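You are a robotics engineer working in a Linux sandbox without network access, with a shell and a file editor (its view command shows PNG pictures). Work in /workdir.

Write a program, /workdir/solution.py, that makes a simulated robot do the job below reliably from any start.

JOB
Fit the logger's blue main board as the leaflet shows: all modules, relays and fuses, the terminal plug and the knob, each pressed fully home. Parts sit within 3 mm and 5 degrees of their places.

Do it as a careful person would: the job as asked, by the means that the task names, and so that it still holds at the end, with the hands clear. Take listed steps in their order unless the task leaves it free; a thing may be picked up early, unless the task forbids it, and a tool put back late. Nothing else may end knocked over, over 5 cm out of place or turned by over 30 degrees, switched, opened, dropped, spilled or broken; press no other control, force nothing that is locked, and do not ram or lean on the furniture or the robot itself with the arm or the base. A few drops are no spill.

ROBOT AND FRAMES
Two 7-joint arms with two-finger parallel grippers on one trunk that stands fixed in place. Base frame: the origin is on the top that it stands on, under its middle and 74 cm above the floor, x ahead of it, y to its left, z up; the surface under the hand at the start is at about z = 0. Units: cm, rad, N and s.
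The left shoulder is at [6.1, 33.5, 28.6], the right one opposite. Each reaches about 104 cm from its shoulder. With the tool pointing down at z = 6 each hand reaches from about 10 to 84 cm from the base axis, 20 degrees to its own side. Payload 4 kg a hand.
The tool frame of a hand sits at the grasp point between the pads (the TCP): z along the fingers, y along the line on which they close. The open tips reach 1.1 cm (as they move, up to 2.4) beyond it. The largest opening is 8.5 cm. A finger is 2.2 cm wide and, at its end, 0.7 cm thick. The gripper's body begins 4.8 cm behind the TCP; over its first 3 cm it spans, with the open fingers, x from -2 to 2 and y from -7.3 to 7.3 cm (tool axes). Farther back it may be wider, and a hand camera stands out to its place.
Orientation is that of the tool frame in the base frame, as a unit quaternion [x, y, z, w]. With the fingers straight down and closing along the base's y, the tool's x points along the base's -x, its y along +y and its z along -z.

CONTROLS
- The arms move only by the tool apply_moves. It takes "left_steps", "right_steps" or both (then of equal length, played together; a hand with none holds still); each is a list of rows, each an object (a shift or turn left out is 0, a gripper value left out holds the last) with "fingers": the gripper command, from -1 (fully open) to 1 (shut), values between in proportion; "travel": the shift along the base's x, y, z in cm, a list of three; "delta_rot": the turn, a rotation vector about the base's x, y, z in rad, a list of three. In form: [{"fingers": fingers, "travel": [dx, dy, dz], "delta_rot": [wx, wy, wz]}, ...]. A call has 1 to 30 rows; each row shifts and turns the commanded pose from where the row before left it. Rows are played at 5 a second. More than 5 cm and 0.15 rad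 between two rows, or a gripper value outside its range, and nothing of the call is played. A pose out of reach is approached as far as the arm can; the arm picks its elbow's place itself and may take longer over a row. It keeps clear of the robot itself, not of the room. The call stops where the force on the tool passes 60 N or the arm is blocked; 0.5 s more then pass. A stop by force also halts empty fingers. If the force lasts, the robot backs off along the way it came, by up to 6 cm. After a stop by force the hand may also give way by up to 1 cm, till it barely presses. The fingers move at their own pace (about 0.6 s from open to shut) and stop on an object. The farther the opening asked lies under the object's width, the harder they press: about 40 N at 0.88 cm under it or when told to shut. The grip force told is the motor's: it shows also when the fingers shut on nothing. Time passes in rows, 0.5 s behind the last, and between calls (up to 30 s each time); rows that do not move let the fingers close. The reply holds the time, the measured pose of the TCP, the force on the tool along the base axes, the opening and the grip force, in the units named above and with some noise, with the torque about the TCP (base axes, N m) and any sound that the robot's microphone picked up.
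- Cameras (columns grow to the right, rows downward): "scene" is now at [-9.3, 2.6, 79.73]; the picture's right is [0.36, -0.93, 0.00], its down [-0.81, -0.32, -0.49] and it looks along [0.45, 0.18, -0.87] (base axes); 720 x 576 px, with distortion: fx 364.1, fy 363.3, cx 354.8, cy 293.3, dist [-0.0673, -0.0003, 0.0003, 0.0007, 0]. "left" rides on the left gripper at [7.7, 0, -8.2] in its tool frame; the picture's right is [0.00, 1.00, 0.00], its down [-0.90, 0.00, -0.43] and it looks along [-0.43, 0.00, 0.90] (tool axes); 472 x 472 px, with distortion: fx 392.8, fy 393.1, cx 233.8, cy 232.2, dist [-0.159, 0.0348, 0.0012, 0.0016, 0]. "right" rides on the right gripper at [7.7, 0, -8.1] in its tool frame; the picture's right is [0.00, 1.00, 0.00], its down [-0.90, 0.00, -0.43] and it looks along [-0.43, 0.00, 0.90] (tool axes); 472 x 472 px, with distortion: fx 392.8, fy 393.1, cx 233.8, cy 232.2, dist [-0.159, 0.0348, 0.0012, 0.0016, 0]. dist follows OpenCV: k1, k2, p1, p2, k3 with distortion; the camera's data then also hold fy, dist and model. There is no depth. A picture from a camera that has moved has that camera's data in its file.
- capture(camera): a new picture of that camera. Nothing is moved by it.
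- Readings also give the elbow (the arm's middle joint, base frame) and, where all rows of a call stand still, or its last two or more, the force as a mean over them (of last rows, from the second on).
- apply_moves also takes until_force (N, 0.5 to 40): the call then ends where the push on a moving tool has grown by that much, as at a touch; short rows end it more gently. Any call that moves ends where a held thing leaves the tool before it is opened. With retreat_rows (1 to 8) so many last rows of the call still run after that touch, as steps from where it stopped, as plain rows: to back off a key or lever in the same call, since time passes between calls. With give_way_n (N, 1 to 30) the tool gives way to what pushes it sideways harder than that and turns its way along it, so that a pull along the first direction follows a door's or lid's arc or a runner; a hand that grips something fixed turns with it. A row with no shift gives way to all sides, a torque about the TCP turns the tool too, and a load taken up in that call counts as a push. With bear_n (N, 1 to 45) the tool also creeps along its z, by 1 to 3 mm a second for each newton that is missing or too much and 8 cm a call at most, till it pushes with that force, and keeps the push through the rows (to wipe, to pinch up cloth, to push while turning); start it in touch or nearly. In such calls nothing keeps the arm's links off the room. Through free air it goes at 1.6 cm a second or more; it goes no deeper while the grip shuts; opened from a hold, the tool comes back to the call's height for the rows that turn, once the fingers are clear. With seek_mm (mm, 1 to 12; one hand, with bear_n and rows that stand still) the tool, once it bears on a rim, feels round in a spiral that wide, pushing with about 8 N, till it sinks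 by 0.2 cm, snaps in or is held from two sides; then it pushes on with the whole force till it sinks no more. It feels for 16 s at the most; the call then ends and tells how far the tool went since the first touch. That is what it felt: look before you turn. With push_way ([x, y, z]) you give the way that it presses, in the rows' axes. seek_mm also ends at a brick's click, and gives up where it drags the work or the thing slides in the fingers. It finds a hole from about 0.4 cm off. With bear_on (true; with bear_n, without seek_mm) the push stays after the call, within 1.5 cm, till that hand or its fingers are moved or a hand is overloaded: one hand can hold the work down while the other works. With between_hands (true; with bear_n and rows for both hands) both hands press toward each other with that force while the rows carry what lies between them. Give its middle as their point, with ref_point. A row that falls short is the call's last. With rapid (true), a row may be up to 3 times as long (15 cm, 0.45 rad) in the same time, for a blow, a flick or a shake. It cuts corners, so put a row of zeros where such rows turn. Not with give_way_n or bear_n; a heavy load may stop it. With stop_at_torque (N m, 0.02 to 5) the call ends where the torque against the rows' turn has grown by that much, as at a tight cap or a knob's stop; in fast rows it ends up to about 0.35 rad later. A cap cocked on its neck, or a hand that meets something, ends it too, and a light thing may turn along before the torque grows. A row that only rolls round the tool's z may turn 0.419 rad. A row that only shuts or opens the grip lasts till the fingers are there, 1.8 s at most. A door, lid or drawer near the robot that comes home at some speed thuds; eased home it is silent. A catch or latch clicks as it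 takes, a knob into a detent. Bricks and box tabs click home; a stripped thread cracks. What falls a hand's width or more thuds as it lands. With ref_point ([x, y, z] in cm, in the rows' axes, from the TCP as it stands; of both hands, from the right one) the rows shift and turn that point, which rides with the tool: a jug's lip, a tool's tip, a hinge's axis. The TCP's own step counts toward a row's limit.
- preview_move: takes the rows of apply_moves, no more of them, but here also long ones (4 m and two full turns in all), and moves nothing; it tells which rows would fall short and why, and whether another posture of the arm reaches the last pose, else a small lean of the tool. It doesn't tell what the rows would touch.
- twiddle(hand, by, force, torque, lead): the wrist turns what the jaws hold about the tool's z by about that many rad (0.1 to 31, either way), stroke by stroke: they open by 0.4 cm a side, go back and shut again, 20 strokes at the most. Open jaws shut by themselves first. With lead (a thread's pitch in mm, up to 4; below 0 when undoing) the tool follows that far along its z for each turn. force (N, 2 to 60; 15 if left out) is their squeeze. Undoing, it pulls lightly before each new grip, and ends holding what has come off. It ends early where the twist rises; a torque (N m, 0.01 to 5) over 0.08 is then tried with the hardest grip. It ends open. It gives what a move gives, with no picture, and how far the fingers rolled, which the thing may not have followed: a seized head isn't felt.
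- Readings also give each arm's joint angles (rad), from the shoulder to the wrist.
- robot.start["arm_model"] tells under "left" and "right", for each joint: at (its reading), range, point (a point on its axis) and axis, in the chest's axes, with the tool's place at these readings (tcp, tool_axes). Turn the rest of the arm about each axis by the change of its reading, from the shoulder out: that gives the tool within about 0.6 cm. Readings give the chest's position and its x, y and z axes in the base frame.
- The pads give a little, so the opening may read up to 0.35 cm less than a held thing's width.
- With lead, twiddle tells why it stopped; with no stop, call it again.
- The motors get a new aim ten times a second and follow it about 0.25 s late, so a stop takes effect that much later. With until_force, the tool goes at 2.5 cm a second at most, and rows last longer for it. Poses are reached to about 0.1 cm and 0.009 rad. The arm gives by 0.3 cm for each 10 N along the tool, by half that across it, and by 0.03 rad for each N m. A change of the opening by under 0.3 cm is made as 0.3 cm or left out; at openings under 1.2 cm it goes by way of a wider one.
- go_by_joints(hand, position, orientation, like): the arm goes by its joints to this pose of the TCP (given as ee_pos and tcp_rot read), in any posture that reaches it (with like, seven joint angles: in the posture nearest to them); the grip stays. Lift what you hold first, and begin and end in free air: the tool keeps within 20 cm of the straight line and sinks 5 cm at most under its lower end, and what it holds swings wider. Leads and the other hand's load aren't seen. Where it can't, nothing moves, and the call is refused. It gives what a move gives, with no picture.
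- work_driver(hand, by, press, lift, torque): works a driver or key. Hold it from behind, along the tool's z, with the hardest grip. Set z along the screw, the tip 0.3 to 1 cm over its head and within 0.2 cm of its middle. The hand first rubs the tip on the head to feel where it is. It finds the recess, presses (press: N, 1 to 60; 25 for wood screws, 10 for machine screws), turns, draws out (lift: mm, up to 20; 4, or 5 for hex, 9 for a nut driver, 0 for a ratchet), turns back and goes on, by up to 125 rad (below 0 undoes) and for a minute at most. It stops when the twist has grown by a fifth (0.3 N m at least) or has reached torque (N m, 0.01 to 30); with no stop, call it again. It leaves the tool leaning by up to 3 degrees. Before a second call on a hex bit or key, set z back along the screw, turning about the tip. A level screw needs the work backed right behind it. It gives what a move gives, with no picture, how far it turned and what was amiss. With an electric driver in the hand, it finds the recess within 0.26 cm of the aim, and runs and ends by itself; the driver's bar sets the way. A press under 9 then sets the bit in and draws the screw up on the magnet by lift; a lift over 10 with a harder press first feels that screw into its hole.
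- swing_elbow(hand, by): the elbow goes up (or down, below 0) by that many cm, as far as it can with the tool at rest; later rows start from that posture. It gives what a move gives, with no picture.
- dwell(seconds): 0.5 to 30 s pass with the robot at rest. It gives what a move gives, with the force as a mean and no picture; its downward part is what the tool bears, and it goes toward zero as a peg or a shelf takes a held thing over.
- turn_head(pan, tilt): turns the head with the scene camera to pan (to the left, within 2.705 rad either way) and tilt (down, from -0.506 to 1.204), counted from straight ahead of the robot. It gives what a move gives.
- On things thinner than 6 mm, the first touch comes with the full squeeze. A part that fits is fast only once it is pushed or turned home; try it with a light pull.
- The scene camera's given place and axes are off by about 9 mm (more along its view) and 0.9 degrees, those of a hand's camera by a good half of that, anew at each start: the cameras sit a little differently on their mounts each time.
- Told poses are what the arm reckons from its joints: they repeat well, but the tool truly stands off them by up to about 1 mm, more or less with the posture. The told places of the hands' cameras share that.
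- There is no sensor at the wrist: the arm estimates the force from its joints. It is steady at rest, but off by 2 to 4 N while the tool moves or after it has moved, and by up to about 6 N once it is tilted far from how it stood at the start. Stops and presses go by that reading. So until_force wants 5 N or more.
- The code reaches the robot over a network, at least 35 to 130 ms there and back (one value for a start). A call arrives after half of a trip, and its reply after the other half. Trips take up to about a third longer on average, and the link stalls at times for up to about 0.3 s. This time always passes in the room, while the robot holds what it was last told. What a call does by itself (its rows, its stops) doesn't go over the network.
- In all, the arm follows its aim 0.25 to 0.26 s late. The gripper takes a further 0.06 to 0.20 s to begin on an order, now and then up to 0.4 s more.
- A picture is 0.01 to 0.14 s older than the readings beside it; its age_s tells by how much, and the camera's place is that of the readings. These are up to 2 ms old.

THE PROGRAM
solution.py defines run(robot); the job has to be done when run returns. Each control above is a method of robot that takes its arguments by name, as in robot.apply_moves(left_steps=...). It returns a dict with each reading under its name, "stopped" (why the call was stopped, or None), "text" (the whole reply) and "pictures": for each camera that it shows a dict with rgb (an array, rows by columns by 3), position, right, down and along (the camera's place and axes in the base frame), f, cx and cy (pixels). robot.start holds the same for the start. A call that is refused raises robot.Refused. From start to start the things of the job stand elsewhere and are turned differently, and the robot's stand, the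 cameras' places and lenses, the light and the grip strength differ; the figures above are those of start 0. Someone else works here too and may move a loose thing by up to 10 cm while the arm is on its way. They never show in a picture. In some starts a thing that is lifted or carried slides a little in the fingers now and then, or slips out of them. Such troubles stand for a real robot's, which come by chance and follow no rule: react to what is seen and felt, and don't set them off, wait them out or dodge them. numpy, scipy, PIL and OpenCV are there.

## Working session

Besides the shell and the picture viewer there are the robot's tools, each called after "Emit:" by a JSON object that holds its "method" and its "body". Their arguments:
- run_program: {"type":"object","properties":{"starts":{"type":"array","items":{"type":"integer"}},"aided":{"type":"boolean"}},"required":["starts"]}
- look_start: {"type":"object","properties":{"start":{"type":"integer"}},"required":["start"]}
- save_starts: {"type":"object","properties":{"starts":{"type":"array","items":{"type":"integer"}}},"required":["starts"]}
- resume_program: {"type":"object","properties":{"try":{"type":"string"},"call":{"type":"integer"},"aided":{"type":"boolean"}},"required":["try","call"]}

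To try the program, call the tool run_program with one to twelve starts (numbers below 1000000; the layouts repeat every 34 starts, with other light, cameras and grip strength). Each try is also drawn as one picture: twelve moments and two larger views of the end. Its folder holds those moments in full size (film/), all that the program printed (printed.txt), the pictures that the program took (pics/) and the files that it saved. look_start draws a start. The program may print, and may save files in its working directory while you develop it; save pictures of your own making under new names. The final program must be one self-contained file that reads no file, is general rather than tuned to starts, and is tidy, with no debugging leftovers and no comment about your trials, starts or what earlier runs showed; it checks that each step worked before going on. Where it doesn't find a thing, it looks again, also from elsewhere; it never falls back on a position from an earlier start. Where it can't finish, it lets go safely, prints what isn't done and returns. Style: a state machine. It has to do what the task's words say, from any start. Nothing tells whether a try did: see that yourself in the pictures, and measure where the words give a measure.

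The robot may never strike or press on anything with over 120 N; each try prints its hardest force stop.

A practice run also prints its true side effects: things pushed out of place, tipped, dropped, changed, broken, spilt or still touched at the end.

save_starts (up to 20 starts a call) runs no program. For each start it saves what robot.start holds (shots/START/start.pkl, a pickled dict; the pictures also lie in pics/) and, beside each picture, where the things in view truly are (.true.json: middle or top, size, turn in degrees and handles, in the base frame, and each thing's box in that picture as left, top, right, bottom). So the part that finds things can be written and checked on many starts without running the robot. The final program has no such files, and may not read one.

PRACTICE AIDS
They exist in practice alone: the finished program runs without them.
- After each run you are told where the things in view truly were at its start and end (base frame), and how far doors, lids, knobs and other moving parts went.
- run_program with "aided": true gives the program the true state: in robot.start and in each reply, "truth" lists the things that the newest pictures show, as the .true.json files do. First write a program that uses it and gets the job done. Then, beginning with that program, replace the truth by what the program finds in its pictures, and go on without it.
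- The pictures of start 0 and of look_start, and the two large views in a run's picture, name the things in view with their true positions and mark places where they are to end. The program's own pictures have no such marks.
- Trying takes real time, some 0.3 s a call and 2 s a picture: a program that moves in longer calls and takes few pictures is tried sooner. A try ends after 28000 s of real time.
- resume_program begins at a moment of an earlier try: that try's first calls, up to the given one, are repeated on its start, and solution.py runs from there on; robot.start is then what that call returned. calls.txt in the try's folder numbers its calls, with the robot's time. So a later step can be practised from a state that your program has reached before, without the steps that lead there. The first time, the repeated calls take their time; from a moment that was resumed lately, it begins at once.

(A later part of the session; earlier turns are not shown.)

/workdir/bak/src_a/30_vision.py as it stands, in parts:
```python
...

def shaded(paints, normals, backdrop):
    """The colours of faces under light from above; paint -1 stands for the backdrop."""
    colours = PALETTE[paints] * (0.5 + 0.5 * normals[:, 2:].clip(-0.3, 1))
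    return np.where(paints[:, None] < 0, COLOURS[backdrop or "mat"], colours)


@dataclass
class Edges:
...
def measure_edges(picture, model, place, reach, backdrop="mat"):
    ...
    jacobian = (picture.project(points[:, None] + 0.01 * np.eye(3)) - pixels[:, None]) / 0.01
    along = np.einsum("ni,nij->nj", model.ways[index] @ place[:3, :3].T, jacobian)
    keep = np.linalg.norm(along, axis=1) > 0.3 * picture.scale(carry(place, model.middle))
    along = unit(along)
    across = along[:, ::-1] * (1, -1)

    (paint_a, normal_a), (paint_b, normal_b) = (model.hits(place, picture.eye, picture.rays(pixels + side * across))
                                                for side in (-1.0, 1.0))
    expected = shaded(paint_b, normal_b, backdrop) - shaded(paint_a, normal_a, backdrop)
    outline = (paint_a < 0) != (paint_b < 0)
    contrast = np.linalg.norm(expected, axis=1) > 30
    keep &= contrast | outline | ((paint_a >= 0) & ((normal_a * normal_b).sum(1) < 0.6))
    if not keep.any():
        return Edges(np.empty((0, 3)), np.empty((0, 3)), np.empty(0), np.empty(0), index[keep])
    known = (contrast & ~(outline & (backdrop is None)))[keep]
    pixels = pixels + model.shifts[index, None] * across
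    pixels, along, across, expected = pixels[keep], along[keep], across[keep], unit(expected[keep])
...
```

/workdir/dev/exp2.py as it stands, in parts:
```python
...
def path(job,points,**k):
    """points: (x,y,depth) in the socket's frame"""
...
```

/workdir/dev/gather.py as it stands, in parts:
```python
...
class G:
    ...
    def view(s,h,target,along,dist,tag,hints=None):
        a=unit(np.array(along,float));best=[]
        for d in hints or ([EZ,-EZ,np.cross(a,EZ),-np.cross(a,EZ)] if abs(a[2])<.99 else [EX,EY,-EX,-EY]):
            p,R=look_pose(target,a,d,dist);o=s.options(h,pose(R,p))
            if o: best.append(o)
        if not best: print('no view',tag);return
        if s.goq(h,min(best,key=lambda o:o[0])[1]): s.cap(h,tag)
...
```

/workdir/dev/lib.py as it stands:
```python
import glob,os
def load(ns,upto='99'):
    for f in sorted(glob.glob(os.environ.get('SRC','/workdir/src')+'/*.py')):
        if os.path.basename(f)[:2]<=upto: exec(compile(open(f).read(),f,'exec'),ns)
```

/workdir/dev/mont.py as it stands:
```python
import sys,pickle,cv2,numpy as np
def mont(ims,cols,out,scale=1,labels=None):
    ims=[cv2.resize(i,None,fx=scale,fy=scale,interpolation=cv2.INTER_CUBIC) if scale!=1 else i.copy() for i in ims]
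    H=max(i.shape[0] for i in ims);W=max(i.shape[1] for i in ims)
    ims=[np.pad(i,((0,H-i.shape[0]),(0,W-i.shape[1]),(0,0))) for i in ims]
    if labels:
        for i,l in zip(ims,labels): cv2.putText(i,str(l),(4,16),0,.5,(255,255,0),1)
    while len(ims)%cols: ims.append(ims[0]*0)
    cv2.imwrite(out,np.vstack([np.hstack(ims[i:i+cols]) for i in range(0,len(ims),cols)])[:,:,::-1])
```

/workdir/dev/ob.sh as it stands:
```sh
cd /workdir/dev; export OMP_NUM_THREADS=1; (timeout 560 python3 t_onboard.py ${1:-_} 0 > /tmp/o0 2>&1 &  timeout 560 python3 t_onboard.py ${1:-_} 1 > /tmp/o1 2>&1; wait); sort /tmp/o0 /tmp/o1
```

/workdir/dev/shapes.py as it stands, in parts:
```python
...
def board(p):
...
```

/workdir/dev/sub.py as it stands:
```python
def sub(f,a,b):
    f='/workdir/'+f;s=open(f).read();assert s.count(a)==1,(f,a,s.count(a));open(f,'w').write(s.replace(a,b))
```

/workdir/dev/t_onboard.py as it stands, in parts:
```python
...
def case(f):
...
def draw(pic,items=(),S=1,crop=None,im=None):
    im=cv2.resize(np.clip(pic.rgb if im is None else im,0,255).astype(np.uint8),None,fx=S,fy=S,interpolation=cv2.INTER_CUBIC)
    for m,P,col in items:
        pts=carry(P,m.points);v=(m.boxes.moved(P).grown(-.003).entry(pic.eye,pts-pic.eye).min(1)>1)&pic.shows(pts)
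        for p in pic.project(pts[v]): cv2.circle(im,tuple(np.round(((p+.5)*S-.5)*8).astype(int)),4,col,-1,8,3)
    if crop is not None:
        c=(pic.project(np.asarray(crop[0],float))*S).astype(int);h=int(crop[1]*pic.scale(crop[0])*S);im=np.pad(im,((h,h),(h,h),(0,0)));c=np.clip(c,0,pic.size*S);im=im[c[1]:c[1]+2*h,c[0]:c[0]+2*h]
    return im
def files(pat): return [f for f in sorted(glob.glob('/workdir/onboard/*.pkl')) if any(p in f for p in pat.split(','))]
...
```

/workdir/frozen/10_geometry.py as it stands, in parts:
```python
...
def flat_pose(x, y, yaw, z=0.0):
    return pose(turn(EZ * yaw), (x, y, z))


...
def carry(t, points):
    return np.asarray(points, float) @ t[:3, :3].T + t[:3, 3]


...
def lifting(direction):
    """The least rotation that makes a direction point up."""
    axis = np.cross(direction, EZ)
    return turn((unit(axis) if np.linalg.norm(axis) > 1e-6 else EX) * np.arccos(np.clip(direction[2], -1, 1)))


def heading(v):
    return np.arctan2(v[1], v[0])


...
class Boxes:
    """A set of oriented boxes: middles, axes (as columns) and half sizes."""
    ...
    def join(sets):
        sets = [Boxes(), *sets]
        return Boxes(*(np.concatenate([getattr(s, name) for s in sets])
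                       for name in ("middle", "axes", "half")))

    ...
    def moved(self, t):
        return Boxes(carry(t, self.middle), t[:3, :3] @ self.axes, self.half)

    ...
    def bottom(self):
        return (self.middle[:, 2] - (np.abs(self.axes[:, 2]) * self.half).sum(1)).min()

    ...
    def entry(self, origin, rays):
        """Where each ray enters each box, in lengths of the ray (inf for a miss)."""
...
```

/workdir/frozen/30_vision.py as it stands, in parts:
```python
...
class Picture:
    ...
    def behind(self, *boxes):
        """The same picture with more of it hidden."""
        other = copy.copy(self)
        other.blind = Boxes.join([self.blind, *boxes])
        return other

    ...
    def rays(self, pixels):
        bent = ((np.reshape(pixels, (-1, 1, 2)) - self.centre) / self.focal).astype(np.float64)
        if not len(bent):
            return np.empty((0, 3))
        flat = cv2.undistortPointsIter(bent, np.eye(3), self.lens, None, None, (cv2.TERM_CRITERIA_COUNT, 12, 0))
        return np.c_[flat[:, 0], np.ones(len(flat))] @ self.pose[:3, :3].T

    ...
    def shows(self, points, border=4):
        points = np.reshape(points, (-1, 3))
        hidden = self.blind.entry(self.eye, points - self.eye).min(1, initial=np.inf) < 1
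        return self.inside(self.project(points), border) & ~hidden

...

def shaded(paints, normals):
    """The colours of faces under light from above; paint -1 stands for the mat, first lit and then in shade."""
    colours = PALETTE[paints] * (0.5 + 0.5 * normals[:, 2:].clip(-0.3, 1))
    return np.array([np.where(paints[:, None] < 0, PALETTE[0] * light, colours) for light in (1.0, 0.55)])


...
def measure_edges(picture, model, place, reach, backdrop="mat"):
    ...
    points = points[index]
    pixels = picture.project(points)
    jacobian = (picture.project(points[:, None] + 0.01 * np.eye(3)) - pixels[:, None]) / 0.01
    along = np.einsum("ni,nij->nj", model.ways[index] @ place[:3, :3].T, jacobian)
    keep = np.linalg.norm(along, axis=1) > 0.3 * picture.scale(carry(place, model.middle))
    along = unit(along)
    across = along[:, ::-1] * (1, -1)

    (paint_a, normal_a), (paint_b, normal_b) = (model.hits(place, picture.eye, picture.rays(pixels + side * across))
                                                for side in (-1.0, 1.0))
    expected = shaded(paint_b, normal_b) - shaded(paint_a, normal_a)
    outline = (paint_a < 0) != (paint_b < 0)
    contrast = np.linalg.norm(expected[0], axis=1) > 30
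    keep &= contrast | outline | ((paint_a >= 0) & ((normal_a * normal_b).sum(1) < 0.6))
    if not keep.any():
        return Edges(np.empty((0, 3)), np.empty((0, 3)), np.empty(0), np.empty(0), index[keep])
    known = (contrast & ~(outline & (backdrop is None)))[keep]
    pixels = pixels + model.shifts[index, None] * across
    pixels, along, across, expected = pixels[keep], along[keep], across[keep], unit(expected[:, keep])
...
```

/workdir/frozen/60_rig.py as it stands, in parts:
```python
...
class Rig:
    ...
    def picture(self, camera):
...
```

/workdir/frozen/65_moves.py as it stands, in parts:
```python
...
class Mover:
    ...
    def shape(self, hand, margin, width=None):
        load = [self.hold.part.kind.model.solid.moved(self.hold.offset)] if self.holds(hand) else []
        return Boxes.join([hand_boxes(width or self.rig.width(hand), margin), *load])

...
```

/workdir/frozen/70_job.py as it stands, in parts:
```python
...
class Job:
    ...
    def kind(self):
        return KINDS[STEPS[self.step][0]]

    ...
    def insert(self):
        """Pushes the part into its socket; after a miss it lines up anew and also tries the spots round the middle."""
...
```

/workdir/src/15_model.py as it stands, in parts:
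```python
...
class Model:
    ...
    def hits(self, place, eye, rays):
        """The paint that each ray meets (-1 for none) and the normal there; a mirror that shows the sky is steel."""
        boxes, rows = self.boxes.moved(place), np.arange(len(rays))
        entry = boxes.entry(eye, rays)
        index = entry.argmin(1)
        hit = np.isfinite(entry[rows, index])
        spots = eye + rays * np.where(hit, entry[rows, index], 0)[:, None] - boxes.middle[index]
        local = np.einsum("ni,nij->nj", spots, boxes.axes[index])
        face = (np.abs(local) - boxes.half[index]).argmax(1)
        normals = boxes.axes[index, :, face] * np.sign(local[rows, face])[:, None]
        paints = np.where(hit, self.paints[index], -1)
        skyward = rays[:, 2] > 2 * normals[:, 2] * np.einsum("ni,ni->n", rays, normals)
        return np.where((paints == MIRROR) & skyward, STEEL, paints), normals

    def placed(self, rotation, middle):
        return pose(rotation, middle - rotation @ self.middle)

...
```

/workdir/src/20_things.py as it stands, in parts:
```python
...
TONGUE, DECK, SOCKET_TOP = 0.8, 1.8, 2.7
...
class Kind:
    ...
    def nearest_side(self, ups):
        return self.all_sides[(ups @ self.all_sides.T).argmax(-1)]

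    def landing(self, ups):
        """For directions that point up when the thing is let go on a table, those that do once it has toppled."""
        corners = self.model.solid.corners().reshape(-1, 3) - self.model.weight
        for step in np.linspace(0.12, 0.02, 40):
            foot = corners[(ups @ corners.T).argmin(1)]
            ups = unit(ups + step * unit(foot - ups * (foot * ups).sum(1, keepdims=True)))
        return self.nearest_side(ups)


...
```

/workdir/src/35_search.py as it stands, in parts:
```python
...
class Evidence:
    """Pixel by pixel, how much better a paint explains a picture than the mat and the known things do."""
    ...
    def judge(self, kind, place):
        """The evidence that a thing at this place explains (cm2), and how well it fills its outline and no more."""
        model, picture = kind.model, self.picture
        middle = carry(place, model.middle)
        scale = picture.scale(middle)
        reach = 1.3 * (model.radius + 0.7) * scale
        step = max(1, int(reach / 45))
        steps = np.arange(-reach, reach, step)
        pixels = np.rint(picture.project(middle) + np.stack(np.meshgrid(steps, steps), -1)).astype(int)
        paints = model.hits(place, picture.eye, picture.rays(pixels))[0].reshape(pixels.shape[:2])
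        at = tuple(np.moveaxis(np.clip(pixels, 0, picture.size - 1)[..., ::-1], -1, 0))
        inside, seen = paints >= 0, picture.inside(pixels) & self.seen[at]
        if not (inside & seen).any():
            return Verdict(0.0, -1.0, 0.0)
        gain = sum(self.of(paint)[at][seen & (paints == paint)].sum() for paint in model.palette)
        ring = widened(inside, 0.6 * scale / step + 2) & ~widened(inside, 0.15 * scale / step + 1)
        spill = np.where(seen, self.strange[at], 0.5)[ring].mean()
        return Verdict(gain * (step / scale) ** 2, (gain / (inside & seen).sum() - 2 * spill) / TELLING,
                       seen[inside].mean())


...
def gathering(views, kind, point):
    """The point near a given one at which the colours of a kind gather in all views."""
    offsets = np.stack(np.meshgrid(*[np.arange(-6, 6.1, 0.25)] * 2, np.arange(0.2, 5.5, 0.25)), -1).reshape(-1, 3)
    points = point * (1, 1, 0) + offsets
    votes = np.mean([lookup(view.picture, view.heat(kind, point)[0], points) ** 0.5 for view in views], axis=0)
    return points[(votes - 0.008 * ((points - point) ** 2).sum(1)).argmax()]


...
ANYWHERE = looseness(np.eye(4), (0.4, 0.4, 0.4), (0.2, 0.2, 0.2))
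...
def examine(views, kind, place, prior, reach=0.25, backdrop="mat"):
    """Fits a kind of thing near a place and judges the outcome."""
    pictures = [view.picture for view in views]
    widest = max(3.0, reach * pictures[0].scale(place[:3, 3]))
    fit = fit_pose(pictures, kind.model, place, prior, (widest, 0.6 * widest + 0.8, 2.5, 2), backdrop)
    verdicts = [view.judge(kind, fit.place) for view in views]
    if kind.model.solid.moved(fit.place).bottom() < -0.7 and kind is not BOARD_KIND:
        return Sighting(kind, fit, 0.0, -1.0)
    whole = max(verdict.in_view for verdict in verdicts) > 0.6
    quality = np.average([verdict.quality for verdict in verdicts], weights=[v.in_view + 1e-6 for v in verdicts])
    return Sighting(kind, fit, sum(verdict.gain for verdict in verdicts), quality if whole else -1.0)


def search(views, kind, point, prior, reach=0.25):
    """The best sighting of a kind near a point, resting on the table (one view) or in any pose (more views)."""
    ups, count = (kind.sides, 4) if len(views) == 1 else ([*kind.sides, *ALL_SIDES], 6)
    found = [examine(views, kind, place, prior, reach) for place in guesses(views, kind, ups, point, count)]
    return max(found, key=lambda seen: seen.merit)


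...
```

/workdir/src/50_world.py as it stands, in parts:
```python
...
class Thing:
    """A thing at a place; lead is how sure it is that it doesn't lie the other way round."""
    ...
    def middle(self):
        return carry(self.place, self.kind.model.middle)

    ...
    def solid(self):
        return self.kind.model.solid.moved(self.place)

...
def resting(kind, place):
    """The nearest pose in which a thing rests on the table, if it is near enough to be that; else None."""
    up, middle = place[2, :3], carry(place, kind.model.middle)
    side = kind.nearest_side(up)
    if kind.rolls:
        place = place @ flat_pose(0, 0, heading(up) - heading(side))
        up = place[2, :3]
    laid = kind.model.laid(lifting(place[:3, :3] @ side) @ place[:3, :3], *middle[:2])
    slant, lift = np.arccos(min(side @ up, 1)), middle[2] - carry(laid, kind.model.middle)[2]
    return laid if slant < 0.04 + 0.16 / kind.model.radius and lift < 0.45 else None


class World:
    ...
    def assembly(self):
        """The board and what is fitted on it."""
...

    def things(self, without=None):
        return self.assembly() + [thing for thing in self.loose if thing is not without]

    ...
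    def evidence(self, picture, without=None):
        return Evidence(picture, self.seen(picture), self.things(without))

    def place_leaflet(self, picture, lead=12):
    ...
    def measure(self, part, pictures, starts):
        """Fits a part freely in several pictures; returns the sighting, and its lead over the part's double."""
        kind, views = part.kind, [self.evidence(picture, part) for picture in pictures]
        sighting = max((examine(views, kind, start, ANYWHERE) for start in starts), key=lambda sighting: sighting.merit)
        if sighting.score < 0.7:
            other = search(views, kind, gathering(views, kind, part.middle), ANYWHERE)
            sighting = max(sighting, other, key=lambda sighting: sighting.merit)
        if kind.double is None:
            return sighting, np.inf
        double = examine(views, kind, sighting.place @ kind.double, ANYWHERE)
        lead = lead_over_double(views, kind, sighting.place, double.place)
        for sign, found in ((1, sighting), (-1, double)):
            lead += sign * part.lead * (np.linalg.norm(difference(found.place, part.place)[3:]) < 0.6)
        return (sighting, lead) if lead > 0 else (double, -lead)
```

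```bash
cd /workdir && grep -n "backdrop" src/*.py | grep -v "self.backdrop" ; python3 - <<'E'
import sys; sys.path.insert(0,'dev')
from sub import sub
sub('src/30_vision.py','''def shaded(paints, normals):
    """The colours of faces under light from above; paint -1 stands for the mat, first lit and then in shade."""
    colours = PALETTE[paints] * (0.5 + 0.5 * normals[:, 2:].clip(-0.3, 1))
    return np.array([np.where(paints[:, None] < 0, PALETTE[0] * light, colours) for light in (1.0, 0.55)])
''','''def shaded(paints, normals, backdrop):
    """The colours of faces under light from above; paint -1 stands for the backdrop, first lit and then in shade."""
    ground, paints = PALETTE[PAINTS.index(backdrop or "mat")], paints[:, None]
    colours = np.where(paints == MIRROR, 1.33 * ground, PALETTE[paints[:, 0]])
    colours = colours * (0.5 + 0.5 * normals[:, 2:].clip(-0.3, 1))
    return np.array([np.where(paints < 0, ground * light, colours) for light in (1.0, 0.55)])
''')
sub('src/30_vision.py','shaded(paint_b, normal_b) - shaded(paint_a, normal_a)','shaded(paint_b, normal_b, backdrop) - shaded(paint_a, normal_a, backdrop)')
sub('src/35_search.py','''    pictures = [view.picture for view in views]
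    widest''','''    pictures = [view.picture for view in views]
    if backdrop and kind.model.solid.moved(place).bottom() > DECK - 0.7:
        backdrop = "board"
    widest''')
E
sh dev/ob.sh 27_11,34_26,41_48,42_48,39_35,31_20,41_50
```

```text
src/30_vision.py:100:def measure_edges(picture, model, place, reach, backdrop="mat"):
src/30_vision.py:121:    known = (contrast & ~(outline & (backdrop is None)))[keep]
src/30_vision.py:163:def fit_pose(pictures, model, place, prior, reaches=(5, 3, 2, 2), backdrop="mat", first_model=None):
src/30_vision.py:168:        found = [measure_edges(*view, place, reach, backdrop) for view in zip(pictures, models)]
src/35_search.py:239:def examine(views, kind, place, prior, reach=0.25, backdrop="mat"):
src/35_search.py:243:    fit = fit_pose(pictures, kind.model, place, prior, (widest, 0.6 * widest + 0.8, 2.5, 2), backdrop)
src/35_search.py:326:    codes, backdrop = (lookup(picture, image, points[telling]) for image in (view.codes, view.backdrop))
src/35_search.py:328:                         for paint, code, behind in zip(shown[telling], codes, backdrop)]) for shown in paints]
src/50_world.py:273:        found = [examine([view], kind, raised(seat, share * kind.lead), prior, backdrop=None) for share in (0, 0.5, 1)]
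18 26
20 25
27_11_1241   blue fuse n2 sus ['-', 0] err [ 1.14 -0.18 -1.07] tilt  22/ 88 g -1.1 q-0.42 s0.39 sc-0.17 lead inf miss 3s
27_11_1401   blue fuse n2 sus [1, '-'] err [0.25 0.07 0.13] tilt  52/ 88 g  2.5 q 0.15 s0.50 sc 0.32 lead inf miss 3s
27_11_1413   blue fuse n2 sus ['-', '-'] err [0.67 0.38 0.35] tilt  16/ 88 g  0.5 q-0.13 s0.32 sc 0.09 lead inf miss 2s
27_11_1833   blue fuse n2 sus [1, '-'] err [0.22 0.1  0.09] tilt  87/ 88 g  6.6 q 0.44 s0.59 sc 0.52 lead inf ok 2s
27_11_1848   blue fuse n2 sus [0, 0] err [0.09 0.1  0.22] tilt  66/ 88 g  8.1 q 0.48 s0.59 sc 0.54 lead inf WRONG! 2s
27_11_1863   blue fuse n2 sus [1, 0] err [ 0.18  0.06 -0.07] tilt  87/ 88 g 10.5 q 0.54 s0.90 sc 0.72 lead inf ok 2s
27_11_876    relay     n2 sus [0, 0] err [ 0.14  0.11 -0.05] tilt   0/  0 g 55.7 q 0.79 s0.73 sc 0.76 lead 4.9 ok 3s
27_11_920    blue fuse n2 sus [1, 0] err [ 0.16  0.09 -0.  ] tilt  55/ 88 g  8.5 q 0.61 s0.60 sc 0.61 lead inf WRONG! 2s
31_20_246    driver    n2 sus [0, '-'] err [-0.12  0.02 -0.09] tilt   0/  0 g 27.4 q 0.36 s0.84 sc 0.60 lead 6.6 ok 6s
34_26_799    knob      n2 sus [0, 0] err [-0.03  0.11 -0.14] tilt  92/ 90 g 10.8 q 0.43 s0.73 sc 0.58 lead 0.1 ok 4s
34_26_822    knob      n4 sus [0, '-'] err [ 0.06  0.13 -0.04] tilt  87/ 90 g 17.5 q 0.43 s0.49 sc 0.46 lead 0.1 ok 6s
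39_35_325    shunt     n2 sus [0, 0] err [-0.04 -0.06 -0.09] tilt 129/129 g 26.8 q 0.66 s0.84 sc 0.75 lead 5.8 ok 3s
41_48_1206   knob      n2 sus [0, '-'] err [ 0.01 -0.06 -0.09] tilt  90/ 90 g 14.4 q 0.46 s0.65 sc 0.56 lead 0.8 ok 4s
41_48_1438   knob      n2 sus [0, 0] err [-0.01 -0.03 -0.04] tilt  90/ 90 g  9.6 q 0.30 s0.59 sc 0.44 lead 0.5 ok 4s
41_48_1516   knob      n4 sus [0, 0] err [-0.04 -0.06 -0.07] tilt  89/ 90 g 22.6 q 0.50 s0.67 sc 0.59 lead 0.5 ok 6s
41_48_848    knob      n2 sus [0, 0] err [0.03 0.12 1.1 ] tilt  55/ 90 g 11.2 q 0.40 s0.49 sc 0.45 lead 0.9 WRONG! 4s
41_48_872    knob      n4 sus [0, 0] err [-0.04 -0.06 -0.1 ] tilt  90/ 90 g 19.9 q 0.51 s0.68 sc 0.59 lead 0.8 ok 5s
41_48_905    knob      n3 sus [0, 0] err [-0.02 -0.04 -0.09] tilt  90/ 90 g 18.8 q 0.49 s0.75 sc 0.62 lead 1.1 ok 5s
41_48_934    knob      n4 sus [0, 0] err [-0.18  0.06  0.01] tilt  79/ 90 g 20.0 q 0.49 s0.49 sc 0.49 lead 0.0 ok 6s
41_48_969    knob      n3 sus [0, 0] err [ 0.01 -0.05 -0.09] tilt  91/ 90 g 25.7 q 0.62 s0.79 sc 0.71 lead 1.1 ok 6s
41_50_250    driver    n2 sus [0, 0] err [ 0.15  0.04 -0.11] tilt   1/  0 g 24.5 q 0.26 s0.77 sc 0.51 lead 5.1 ok 6s
42_48_1040   knob      n2 sus [0, '-'] err [ 0.02 -0.45  0.66] tilt 139/  0 g  6.6 q 0.14 s0.33 sc 0.24 lead 0.1 miss 4s
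42_48_1378   knob      n2 sus [0, 0] err [ 0.01 -0.01 -0.08] tilt   0/  0 g 15.7 q 0.44 s0.73 sc 0.58 lead 1.4 ok 4s
42_48_1403   knob      n2 sus [0, '-'] err [-0.02 -0.   -0.09] tilt   0/  0 g 11.1 q 0.41 s0.65 sc 0.53 lead 1.3 ok 4s
42_48_1483   knob      n3 sus [0, 0] err [-0.03  0.01 -0.11] tilt   1/  0 g 16.1 q 0.21 s0.63 sc 0.42 lead 1.8 ok 5s
42_48_1949   knob      n2 sus [0, 0] err [-0.22  0.07  0.2 ] tilt  10/  0 g 16.0 q 0.58 s0.46 sc 0.52 lead 1.7 ok 4s
42_48_2149   knob      n2 sus ['-', 0] err [ 0.07  1.19 -0.36] tilt  40/  0 g  2.8 q 0.09 s0.32 sc 0.20 lead 1.1 miss 4s
42_48_2284   knob      n2 sus [0, 0] err [-0.02 -0.02 -0.06] tilt   0/  0 g 13.5 q 0.41 s0.74 sc 0.58 lead 1.1 ok 4s
42_48_2331   knob      n2 sus [0, 0] err [-0.02  0.04 -0.13] tilt   1/  0 g 12.2 q 0.42 s0.73 sc 0.58 lead 1.3 ok 4s
42_48_2358   knob      n2 sus [0, 0] err [-0.02 -0.03 -0.11] tilt   1/  0 g 13.1 q 0.46 s0.74 sc 0.60 lead 1.6 ok 4s
42_48_2434   red fuse  n2 sus [0, 0] err [ 0.02 -0.08 -0.05] tilt  81/ 88 g 10.9 q 0.61 s0.71 sc 0.66 lead inf ok 2s
42_48_2514   blue fuse n2 sus [0, 2] err [ 0.02 -0.03 -0.08] tilt 115/117 g 10.2 q 0.48 s0.81 sc 0.64 lead inf ok 2s
42_48_2708   blue fuse n2 sus [0, 0] err [ 0.01 -0.02 -0.04] tilt 116/117 g 12.1 q 0.52 s0.80 sc 0.66 lead inf ok 2s
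42_48_2861   blue fuse n2 sus [0, 0] err [ 0.01 -0.01 -0.08] tilt 115/117 g  6.6 q 0.35 s0.81 sc 0.58 lead inf ok 2s
42_48_3074   blue fuse n2 sus [0, '-'] err [0.79 1.04 4.18] tilt  42/117 g -0.4 q-0.13 s0.42 sc 0.12 lead inf miss 2s
42_48_3214   blue fuse n2 sus [0, 1] err [ 0.   -0.02 -0.1 ] tilt 118/117 g  7.9 q 0.41 s0.84 sc 0.63 lead inf ok 2s
42_48_3514   blue fuse n2 sus [0, 0] err [ 0.02 -0.03 -0.07] tilt 116/117 g  9.0 q 0.47 s0.80 sc 0.63 lead inf ok 2s
42_48_3587   blue fuse n2 sus [1, 0] err [ 0.02 -0.03 -0.07] tilt 116/117 g  4.6 q 0.13 s0.76 sc 0.38 lead inf LOW 2s
42_48_3703   blue fuse n2 sus [0, '-'] err [ 0.01 -0.03 -0.08] tilt 115/117 g  5.4 q 0.21 s0.81 sc 0.46 lead inf ok 2s
42_48_3950   blue fuse n2 sus [1, 0] err [ 0.   -0.02 -0.07] tilt 114/117 g  9.4 q 0.43 s0.76 sc 0.60 lead inf ok 2s
42_48_4160   blue fuse n2 sus [0, 0] err [ 0.   -0.02 -0.04] tilt 115/117 g  5.4 q 0.24 s0.75 sc 0.49 lead inf ok 2s
42_48_4390   blue fuse n2 sus [0, 0] err [0.18 0.11 0.31] tilt 123/117 g 11.0 q 0.49 s0.68 sc 0.58 lead inf ok 2s
42_48_4461   blue fuse n2 sus [1, 0] err [ 0.28  0.29 -0.12] tilt  54/117 g  2.1 q 0.20 s0.41 sc 0.30 lead inf miss 2s
42_48_4543   blue fuse n2 sus [0, 0] err [ 0.01 -0.03 -0.1 ] tilt 115/117 g  8.1 q 0.35 s0.81 sc 0.58 lead inf ok 2s
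42_48_4687   blue fuse n2 sus [0, 1] err [-0.01 -0.02 -0.11] tilt 117/117 g  8.6 q 0.45 s0.80 sc 0.62 lead inf ok 2s
42_48_4774   blue fuse n2 sus [0, 0] err [ 0.01 -0.03 -0.08] tilt 114/117 g  5.0 q 0.25 s0.77 sc 0.50 lead inf ok 2s
42_48_5267   blue fuse n2 sus [0, '-'] err [0.64 1.79 4.08] tilt   7/117 g -0.4 q-1.00 s0.36 sc-0.75 lead inf miss 2s
42_48_5521   blue fuse n2 sus [0, 0] err [ 0.01 -0.03 -0.07] tilt 115/117 g  9.7 q 0.46 s0.77 sc 0.61 lead inf ok 2s
42_48_5665   blue fuse n2 sus [1, '-'] err [ 0.08 -0.04  0.12] tilt  97/117 g  3.0 q 0.15 s0.49 sc 0.32 lead inf miss 2s
42_48_5767   blue fuse n2 sus [1, '-'] err [ 0.01 -0.01 -0.12] tilt 113/117 g  7.1 q 0.32 s0.57 sc 0.45 lead inf ok 2s
42_48_876    knob      n2 sus [0, 0] err [-0.03 -0.03 -0.15] tilt   0/  0 g 14.4 q 0.42 s0.64 sc 0.53 lead 1.1 ok 4s
```

```bash
cd /workdir && python3 - <<'E'
import sys; sys.path.insert(0,'dev')
from sub import sub
import shutil
shutil.copy('bak/src_042/30_vision.py','src/30_vision.py')
sub('src/35_search.py','''    if backdrop and kind.model.solid.moved(place).bottom() > DECK - 0.7:
        backdrop = "board"
''','')
sub('src/50_world.py','''    up, middle = place[2, :3], carry(place, kind.model.middle)
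    side = kind.nearest_side(up)
    if kind.rolls:
        place = place @ flat_pose(0, 0, heading(up) - heading(side))
        up = place[2, :3]
    laid = kind.model.laid(lifting(place[:3, :3] @ side) @ place[:3, :3], *middle[:2])
    slant, lift = np.arccos(min(side @ up, 1)), middle[2] - carry(laid, kind.model.middle)[2]
    return laid if slant < 0.04 + 0.16 / kind.model.radius and lift < 0.45 else None
''','''    (levelled, slant), middle = kind.levelled(place), carry(place, kind.model.middle)
    laid = kind.model.laid(levelled[:3, :3], *middle[:2])
    lift = middle[2] - carry(laid, kind.model.middle)[2]
    return laid if slant < 0.04 + 0.16 / kind.model.radius and lift < 0.45 else None
''')
sub('src/20_things.py','''    def landing(self, ups):''','''    def levelled(self, place):
        """A pose turned about its middle so that the nearest side that the thing can rest on is down; and the angle."""
        side = self.nearest_side(place[2, :3])
        if self.rolls:
            place = place @ flat_pose(0, 0, heading(place[2, :3]) - heading(side))
        up = place[:3, :3] @ side
        return self.model.placed(lifting(up) @ place[:3, :3], carry(place, self.model.middle)), np.arccos(min(up[2], 1))

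    def landing(self, ups):''')
sub('src/50_world.py','''            other = search(views, kind, gathering(views, kind, part.middle), ANYWHERE)
            sighting = max(sighting, other, key=lambda sighting: sighting.merit)
''','''            other = search(views, kind, gathering(views, kind, part.middle), ANYWHERE)
            flat = examine(views, kind, kind.levelled(other.place)[0], ANYWHERE)
            sighting = max(sighting, other, flat, key=lambda sighting: sighting.merit)
''')
E
sh dev/ob.sh 27_11,34_26,41_48,42_48 | grep -v " ok "
```

```text
16 24
19 24
27_11_1241   blue fuse n2 sus ['-', 0] err [ 1.14 -0.18 -1.08] tilt  22/ 88 g -1.1 q-0.42 s0.38 sc-0.17 lead inf miss 3s
27_11_1401   blue fuse n2 sus [1, '-'] err [ 0.18  0.08 -0.07] tilt  86/ 88 g  2.1 q 0.08 s0.69 sc 0.33 lead inf LOW 3s
27_11_1413   blue fuse n2 sus ['-', '-'] err [0.63 0.25 0.33] tilt  18/ 88 g  0.6 q-0.11 s0.36 sc 0.13 lead inf miss 2s
27_11_1848   blue fuse n2 sus [0, 0] err [0.16 0.08 0.02] tilt  54/ 88 g  9.2 q 0.65 s0.63 sc 0.64 lead inf WRONG! 2s
27_11_920    blue fuse n2 sus [1, 0] err [ 0.16  0.09 -0.01] tilt  54/ 88 g  8.6 q 0.62 s0.66 sc 0.64 lead inf WRONG! 2s
41_48_848    knob      n2 sus [0, 0] err [0.02 0.15 1.07] tilt  56/ 90 g 11.1 q 0.39 s0.55 sc 0.47 lead 1.0 WRONG! 4s
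42_48_1040   knob      n2 sus [0, '-'] err [ 0.17 -0.51  0.22] tilt 123/  0 g  6.8 q 0.14 s0.32 sc 0.23 lead 0.6 miss 4s
42_48_2149   knob      n2 sus ['-', 0] err [ 0.07  1.2  -0.36] tilt  40/  0 g  2.8 q 0.09 s0.32 sc 0.20 lead 1.1 miss 4s
42_48_3074   blue fuse n2 sus [0, '-'] err [0.82 1.17 4.28] tilt  41/117 g -0.3 q-0.09 s0.38 sc 0.14 lead inf miss 2s
42_48_3587   blue fuse n2 sus [1, 0] err [ 0.03 -0.03 -0.08] tilt 115/117 g  4.6 q 0.12 s0.76 sc 0.37 lead inf LOW 2s
42_48_4461   blue fuse n2 sus [1, 0] err [ 0.41 -0.03 -0.17] tilt  38/117 g  1.3 q 0.09 s0.42 sc 0.26 lead inf miss 2s
42_48_5267   blue fuse n2 sus [0, '-'] err [1.08 1.8  3.73] tilt  89/117 g  0.4 q-1.00 s0.31 sc-0.75 lead inf miss 2s
42_48_5665   blue fuse n2 sus [1, '-'] err [ 0.02 -0.02 -0.07] tilt 115/117 g  2.5 q 0.11 s0.80 sc 0.36 lead inf LOW 2s
```

```bash
cd /workdir && cat > dev/v2_onboard.py <<'E'
from t_onboard import *
ims=[];lab=[]
for f in files(sys.argv[1]):
    kn,w,pics,t,c=case(f);k=KINDS[kn]
    rng=np.random.default_rng(int(f.split('_')[-1][:-4]))
    part=Thing(k,k.model.placed(np.eye(3),c+np.r_[rng.normal(size=2)*0.7,2.7-c[2]]),'unclear');w.loose.append(part)
    s,lead=w.measure(part,pics[:3],[part.place]);views=[w.evidence(p,part) for p in pics[:3]]
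    print(f,'gather',gathering(views,k,part.middle)-c)
    fl=examine(views,k,k.levelled(s.place)[0],ANYWHERE);print(' best',s.merit,s.gain,s.fit.support,s.fit.count,'flat',fl.merit,fl.gain,fl.fit.support,fl.fit.count,np.degrees(np.arccos(fl.place[2,2])))
    for p in pics[:2]:
        ims+=[cv2.resize(draw(p,[(k.model,x.place,(255,255,0))],S=5,crop=(c,2.2),im=p.rgb*1.3),(350,350)) for x in (s,fl)];lab+=[f.split('/')[-1][:-4],str(p.n)]
mont(ims,4,'/workdir/viz/a.png',1,lab)
E
cd dev; python3 v2_onboard.py 27_11_920,27_11_1848,41_48_848
```

```text
/workdir/onboard/27_11_1848.pkl gather [0.39 0.05 0.25]
 best 13.416852674152723 9.21218263700581 0.6307692307692307 164 flat 12.254984499987003 7.205371102552772 0.6470588235294118 209 77.65835687285112
/workdir/onboard/27_11_920.pkl gather [ 0.46 -0.09  0.25]
 best 13.703585385146116 8.58883413451243 0.6554054054054054 194 flat 13.506758933460137 6.95549591460836 0.7129629629629629 231 80.00664374779714
/workdir/onboard/41_48_848.pkl gather [-0.02  0.11  0.7 ]
 best 15.121686842824605 11.123103064477483 0.5502183406113537 252 flat 6.940799102265192 5.9369155125064665 0.45180722891566266 225 89.6438590838624
```

View /workdir/viz/a.png

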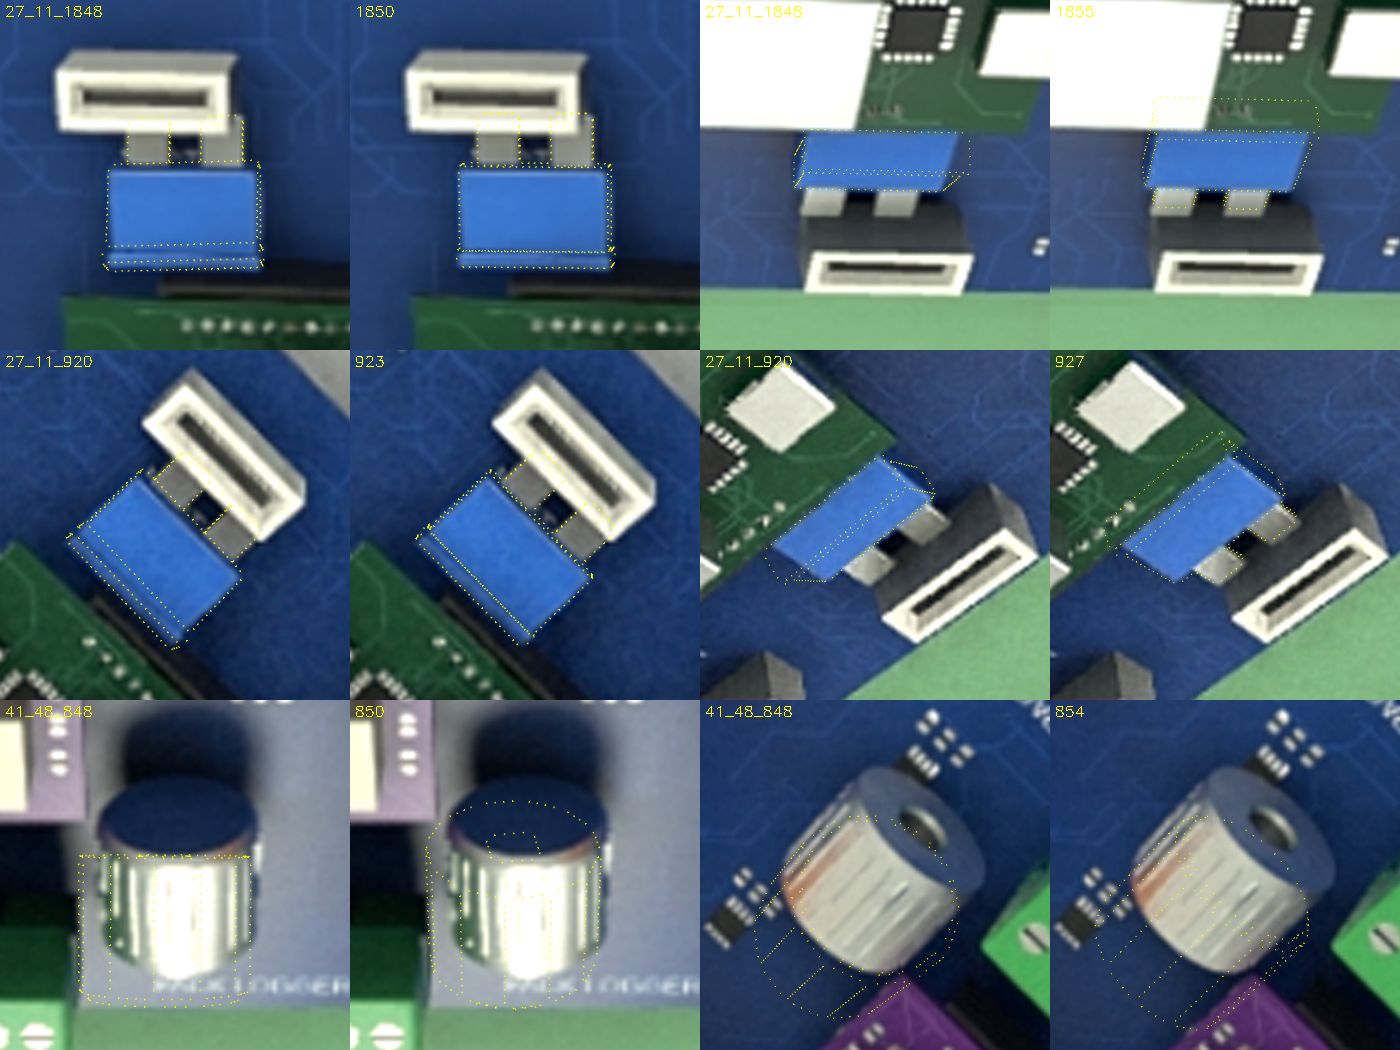

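```bash
cd /workdir && grep -n "def entry" -A14 src/10_geometry.py; grep -n "def grown" -A4 src/10_geometry.py;  grep -n "def near" -A4 src/10_geometry.py; cat src/65_moves.py
```

```text
132:    def entry(self, origin, rays):
133-        """Where each ray enters each box, in lengths of the ray (inf for a miss)."""
134-        start, rate = self.local(origin), 1 / (self._along_axes(rays) + 1e-12)
135-        centre, reach = -start * rate, self.half * np.abs(rate)
136-        first, last = np.moveaxis(centre - reach, 2, 0), np.moveaxis(centre + reach, 2, 0)
137-        near = np.maximum(np.maximum(first[0], first[1]), first[2])
138-        far = np.minimum(np.minimum(last[0], last[1]), last[2])
139-        return np.where((near <= far) & (near > 0), near, np.inf)
140-
141-    def separation(self, other):
142-        """Pair by pair, the widest gap along any separating axis (below 0: they overlap)."""
143-        r = self.axes.transpose(0, 2, 1) @ other.axes
144-        t = np.einsum("ni,nij->nj", other.middle - self.middle, self.axes)
145-        a, b, size = self.half, other.half, np.abs(r)
146-        own = np.abs(t) - a - np.einsum("nij,nj->ni", size, b)
102:    def grown(self, margin):
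103-        return Boxes(self.middle, self.axes, self.half + margin)
104-
105-    def corners(self):
106-        return self.middle[:, None] + (CORNERS * self.half[:, None]) @ self.axes.transpose(0, 2, 1)
115:    def near(self, point, reach):
116-        return self[self.distance(point)[0] < reach]
117-
118-    def _along_axes(self, vectors):
119-        vectors = np.reshape(vectors, (-1, 3))
# ---------------------------------------------------------------------------- moving and looking

CARRYING_FLOOR, EMPTY_FLOOR, UNSEEN_FLOOR = 5.0, 9.0, 30.0


@dataclass
class Hold:
    """A part in a hand: its pose in the tool frame, and its model as the hand's camera saw it when it was gripped."""
    hand: str
    part: Thing
    width: float
    offset: np.ndarray
    model: Model


def pinched(offset, grip):
    """A part's pose in the tool frame once the pads have centred it and turned it flat between them."""
    planned = inverse(grip)
    step = difference(offset, planned, planned[:3, 3])
    return nudge(step * (1, 0, 1, 0, 1, 0), planned[:3, 3]) @ planned


def view_poses(point, distance, slants):
    """Camera poses that look at a point from these angles off the vertical, from all sides and with all rolls."""
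    ways = [level(side) * np.sin(slant) + EZ * np.cos(slant) for slant in slants
            for side in (np.arange(12) * np.pi / 6 if slant else [0])]
    return np.array([pose(lifting(way).T @ turn(EZ * roll) @ turn(EX * np.pi), point + distance * way)
                     for way in ways for roll in EIGHTHS])


def sameness(pictures, point):
    """The cost of camera poses that would show a point from the same side as earlier pictures do."""
    sides = np.reshape([unit(picture.eye - point) for picture in pictures], (-1, 3))
    return lambda cameras: 8 * np.maximum(unit(cameras[:, :3, 3] - point) @ sides.T - 0.6, 0).sum(1)


class Mover:
    """Moves the arms through what is known of the world; one works while the other is parked."""

    def __init__(self, rig, world):
        self.rig, self.world, self.rests, self.hold = rig, world, {}, None

    def choose_rests(self):
        for hand in HANDS:
            rest = parked(Space(self.rig.chains[hand], self.world.obstacles(), np.empty((0, 4))))
            self.rests[hand] = self.rig.posture(hand) if rest is None else rest

    def space(self, hand, without=None, as_is=False):
        """The room for an arm, with the other one as it is, or else parked or on its way down with a part."""
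        other, chains = OTHER[hand], self.rig.chains
        balls = arm_balls(chains[other], self.rig.posture(other) if as_is or self.holds(other) else self.rests[other])
        if self.holds(other) and not as_is:
            balls = np.vstack([balls + (0, 0, -depth, 0.5) for depth in np.linspace(0, STANDOFF, 3)])
        return Space(chains[hand], self.world.obstacles(without), balls)

    def planner(self, kind, without=None, **options):
        return Planner(kind, {hand: self.space(hand, without) for hand in HANDS},
                       {hand: self.rig.posture(hand) for hand in HANDS}, self.world.table, **options)

    def holds(self, hand):
        return self.hold is not None and self.hold.hand == hand

    def held_place(self):
        return self.rig.tool(self.hold.hand) @ self.hold.offset

    def check_hold(self):
        if self.rig.width(self.hold.hand) < 0.4 * self.hold.width:
            raise Dropped("the fingers are empty")

    def shape(self, hand, margin, width=None):
        load = [self.hold.part.kind.model.solid.moved(self.hold.offset)] if self.holds(hand) else []
        return Boxes.join([hand_boxes(width or self.rig.width(hand), margin), *load])

    def is_parked(self, hand):
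        return self.rig.stands_as(hand, self.rests[hand])

    def route(self, hand, goal, floor=EMPTY_FLOOR):
        """Waypoints to a posture, kept low and over the table if the hand holds a part; or None."""
        space = self.space(hand, as_is=True)
        carrying = [(CARRYING_FLOOR, ceiling, self.world.table) for ceiling in (13, 20, 30, 45)]
        for band in carrying if self.holds(hand) else [(floor, np.inf)] * 2:
            waypoints = Router(space, self.shape(hand, 0.2), self.rig.posture(hand), goal, *band).route()
            if waypoints:
                return waypoints
        return None

    def follow(self, hand, waypoints):
        for waypoint in waypoints:
            for q in between(self.rig.posture(hand), waypoint, 1.0)[1:]:
                self.rig.take_posture(hand, q)
                if self.holds(hand):
                    self.check_hold()

    def park(self, *hands, floor=EMPTY_FLOOR):
        hands = [hand for hand in hands if not self.holds(hand)]
        for hand in 2 * hands:
            if not self.is_parked(hand):
                self.follow(hand, self.route(hand, self.rests[hand], floor) or [])
        if not all(self.is_parked(hand) for hand in hands):
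            raise Unreachable("no route to park an arm")

    def travel(self, hand, goal):
        self.park(OTHER[hand])
        waypoints = self.route(hand, goal)
        if waypoints is None:
            raise Unreachable("no route for the arm")
        self.follow(hand, waypoints)

    def reach(self, options, width, without=None, margin=1.5, onward=0.0):
        """Goes to the cheapest of several (cost, hand, tool pose) with room for an opening and to sink onward."""
        spaces, found = {hand: self.space(hand, without) for hand in HANDS}, []
        for cost, hand, tool in sorted(options, key=lambda option: option[0]):
            if len(found) >= 40 or (len(found) >= 4 and cost > min(found)[0] - 0.5):
                break
            tools = [tool, raised(tool, -onward)] if onward else [tool]
            shape = self.shape(hand, margin, max(width, self.rig.width(hand)))
            if spaces[hand].hand_gap(tools, shape).min() > 0:
                q, strain = spaces[hand].postures(tools, shape)
                strain += effort(q, self.rig.posture(hand)) + 0.6 * (not self.is_parked(OTHER[hand]))
                found += [(cost + strain.min(), hand, q[strain.argmin()].tolist())] if len(q) else []
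        for _, hand, q in sorted(found)[:3]:
            with suppress(Unreachable):
                self.travel(hand, np.array(q))
                self.rig.open(hand, width)
                return hand
        raise Unreachable("no posture for the hand")

    def face(self, point, distance, slants, rate=None, hands=HANDS, without=None):
        """Gives a hand's camera a free line of sight to a point; rate gives the cost of each camera pose.

        The side that is liked best changes with the time, so that a second look is not spoilt by the same glare.
        """
        cameras = np.vstack([view_poses(point, distance * farther, slants) for farther in (1.0, 1.17, 1.4)])
        costs = np.repeat((0.0, 0.8, 1.8), len(cameras) // 3) + (rate(cameras) if rate else 0)
        costs += 0.8 * cameras[:, :3, 2] @ level(self.rig.reply["time"])
        around = self.world.obstacles(without)
        around = around[around.distance(point)[0] > 0.3]
        costs += 6 * (around.entry(point, cameras[:, :3, 3] - point).min(1) < 1)
        options = []
        for hand in hands:
            tools = cameras @ inverse(self.rig.cameras[hand] @ self.rig.mounts[hand])
            high = hand_boxes(FULL_OPENING, 0).bottoms(tools) > 4.3
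            options += [(cost + 1 + tool[2, 2], hand, tool) for cost, tool in zip(costs[high], tools[high])]
        return self.reach(options, FULL_OPENING)

    def look(self, *view, **options):
        return self.rig.picture(self.face(*view, **options))

    def watch(self, place):
        """Lets the free hand face the held part's way to a place, across the line of sight of the other hand."""
        hand, model, rig = self.hold.hand, self.hold.part.kind.model, self.rig
        place = raised(place, self.hold.part.kind.lead + 0.8)
        tool, middle, points = place @ inverse(self.hold.offset), carry(place, model.middle), carry(place, model.points)
        screen = Boxes.join([self.world.obstacles(), model.boxes.grown(-0.003).moved(place),
                             hand_boxes(rig.width(hand), 1.0, 0.2).moved(tool)]).near(middle, 20)
        own_line = unit((tool @ rig.cameras[hand])[:3, 3] - middle)

        def rate(cameras):
            eyes = cameras[::8, :3, 3]
            worth = np.array([(screen.entry(eye, points - eye).min(1) > 1).sum() for eye in eyes])
            worth = worth * (1 - (unit(eyes - middle) @ own_line) ** 2)
            return np.repeat(6 * (1 - worth / worth.max()), 8)

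        self.face(middle, 24, (0.85, 1.05, 1.25), rate, (OTHER[hand],))
```

```bash
cd /workdir && python3 - <<'E'
import sys; sys.path.insert(0,'dev')
from sub import sub
sub('src/50_world.py','''        return Evidence(picture, self.seen(picture), self.things(without))
''','''        return Evidence(picture.behind(self.uprights()), self.seen(picture), self.things(without))
''')
sub('src/50_world.py','''    def things(self, without=None):''','''    def uprights(self):
        """All that stands on the board."""
        boxes = Boxes.join(thing.solid for thing in self.assembly())
        return boxes[boxes.middle[:, 2] > DECK]

    def things(self, without=None):''')
sub('src/35_search.py','''        paints = model.hits(place, picture.eye, picture.rays(pixels))[0].reshape(pixels.shape[:2])
        at = tuple(np.moveaxis(np.clip(pixels, 0, picture.size - 1)[..., ::-1], -1, 0))
        inside, seen = paints >= 0, picture.inside(pixels) & self.seen[at]
''','''        paints, _, spots = model.hits(place, picture.eye, picture.rays(pixels))
        paints = paints.reshape(pixels.shape[:2])
        at = tuple(np.moveaxis(np.clip(pixels, 0, picture.size - 1)[..., ::-1], -1, 0))
        inside, seen = paints >= 0, picture.inside(pixels) & self.seen[at]
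        seen[inside] &= picture.shows(spots[inside.ravel()], 0)
''')
sub('src/15_model.py','''        """The paint that each ray meets (-1 for none) and the normal there; a mirror that shows the sky is steel."""''','''        """The paint that each ray meets (-1 for none), its normal and point; a mirror that shows the sky is steel."""''')
sub('src/15_model.py','''        spots = eye + rays * np.where(hit, entry[rows, index], 0)[:, None] - boxes.middle[index]
        local = np.einsum("ni,nij->nj", spots, boxes.axes[index])
''','''        spots = eye + rays * np.where(hit, entry[rows, index], 0)[:, None]
        local = np.einsum("ni,nij->nj", spots - boxes.middle[index], boxes.axes[index])
''')
sub('src/15_model.py','''STEEL, paints), normals''','''STEEL, paints), normals, spots''')
sub('src/30_vision.py','''    (paint_a, normal_a), (paint_b, normal_b) = (model.hits(place, picture.eye, picture.rays(pixels + side * across))
                                                for side in (-1.0, 1.0))
''','''    paint_a, normal_a, _ = model.hits(place, picture.eye, picture.rays(pixels - across))
    paint_b, normal_b, _ = model.hits(place, picture.eye, picture.rays(pixels + across))
''')
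E
grep -n "\.hits(" src/*.py | cut -c1-150; sed -n 70,101p src/10_geometry.py; sh dev/ob.sh > /tmp/r1; grep -v " ok " /tmp/r1
```

```text
src/30_vision.py:113:    paint_a, normal_a, _ = model.hits(place, picture.eye, picture.rays(pixels - across))
src/30_vision.py:114:    paint_b, normal_b, _ = model.hits(place, picture.eye, picture.rays(pixels + across))
src/35_search.py:123:        paints, _, spots = model.hits(place, picture.eye, picture.rays(pixels))
src/35_search.py:165:        stencils = [(self.model.hits(place, self.picture.eye, self.rays)[0] == self.paints[:, None]).ravel()
src/35_search.py:314:    return points, (steps[1] - steps[0]) ** 2, [model.hits(place, eye, points - eye)[0] for place in places]
    return np.array([np.cos(angle), np.sin(angle), 0.0])


class Boxes:
    """A set of oriented boxes: middles, axes (as columns) and half sizes."""

    def __init__(self, middle=(), axes=(), half=()):
        self.middle = np.reshape(middle, (-1, 3)).astype(float)
        self.axes = np.reshape(axes, (-1, 3, 3)).astype(float)
        self.half = np.reshape(half, (-1, 3)).astype(float)

    @staticmethod
    def of(spans):
        """Boxes along the axes, each given as (x0, x1, y0, y1, z0, z1)."""
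        spans = np.reshape(spans, (-1, 3, 2))
        return Boxes(spans.mean(2), [np.eye(3)] * len(spans), np.ptp(spans, axis=2) / 2)

    @staticmethod
    def join(sets):
        sets = [Boxes(), *sets]
        return Boxes(*(np.concatenate([getattr(s, name) for s in sets])
                       for name in ("middle", "axes", "half")))

    def __len__(self):
        return len(self.middle)

    def __getitem__(self, which):
        return Boxes(self.middle[which], self.axes[which], self.half[which])

    def moved(self, t):
        return Boxes(carry(t, self.middle), t[:3, :3] @ self.axes, self.half)

24 30
25 30
27_11_1241   blue fuse n2 sus ['-', 0] err [ 1.03 -0.21 -1.07] tilt  32/ 88 g -0.3 q-0.21 s0.46 sc 0.04 lead inf miss 2s
27_11_1401   blue fuse n2 sus [1, '-'] err [ 0.18  0.08 -0.07] tilt  87/ 88 g  2.5 q 0.12 s0.86 sc 0.37 lead inf LOW 2s
27_11_1413   blue fuse n2 sus ['-', '-'] err [ 0.64  0.04 -0.51] tilt  24/ 88 g  0.2 q-0.16 s0.59 sc 0.09 lead inf miss 2s
41_48_848    knob      n2 sus [0, 0] err [0.02 0.15 1.07] tilt  56/ 90 g 11.1 q 0.39 s0.55 sc 0.47 lead 1.0 WRONG! 5s
42_48_1040   knob      n2 sus [0, '-'] err [ 0.18 -0.51  0.23] tilt 124/  0 g  6.9 q 0.14 s0.31 sc 0.23 lead 0.5 miss 5s
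42_48_2149   knob      n2 sus ['-', 0] err [-0.34 -0.03 -0.  ] tilt   7/  0 g  5.6 q 0.26 s0.31 sc 0.28 lead 0.8 LOW 4s
42_48_3074   blue fuse n2 sus [0, '-'] err [0.82 1.17 4.28] tilt  41/117 g -0.3 q-0.09 s0.38 sc 0.14 lead inf miss 2s
42_48_3587   blue fuse n2 sus [1, 0] err [ 0.03 -0.03 -0.08] tilt 115/117 g  4.6 q 0.12 s0.76 sc 0.37 lead inf LOW 2s
42_48_4461   blue fuse n2 sus [1, 0] err [ 0.41 -0.03 -0.17] tilt  38/117 g  1.3 q 0.09 s0.42 sc 0.26 lead inf miss 2s
42_48_5267   blue fuse n2 sus [0, '-'] err [1.08 1.8  3.73] tilt  89/117 g  0.4 q-1.00 s0.31 sc-0.75 lead inf miss 2s
42_48_5665   blue fuse n2 sus [1, '-'] err [ 0.02 -0.02 -0.07] tilt 115/117 g  2.5 q 0.11 s0.80 sc 0.36 lead inf LOW 3s
```

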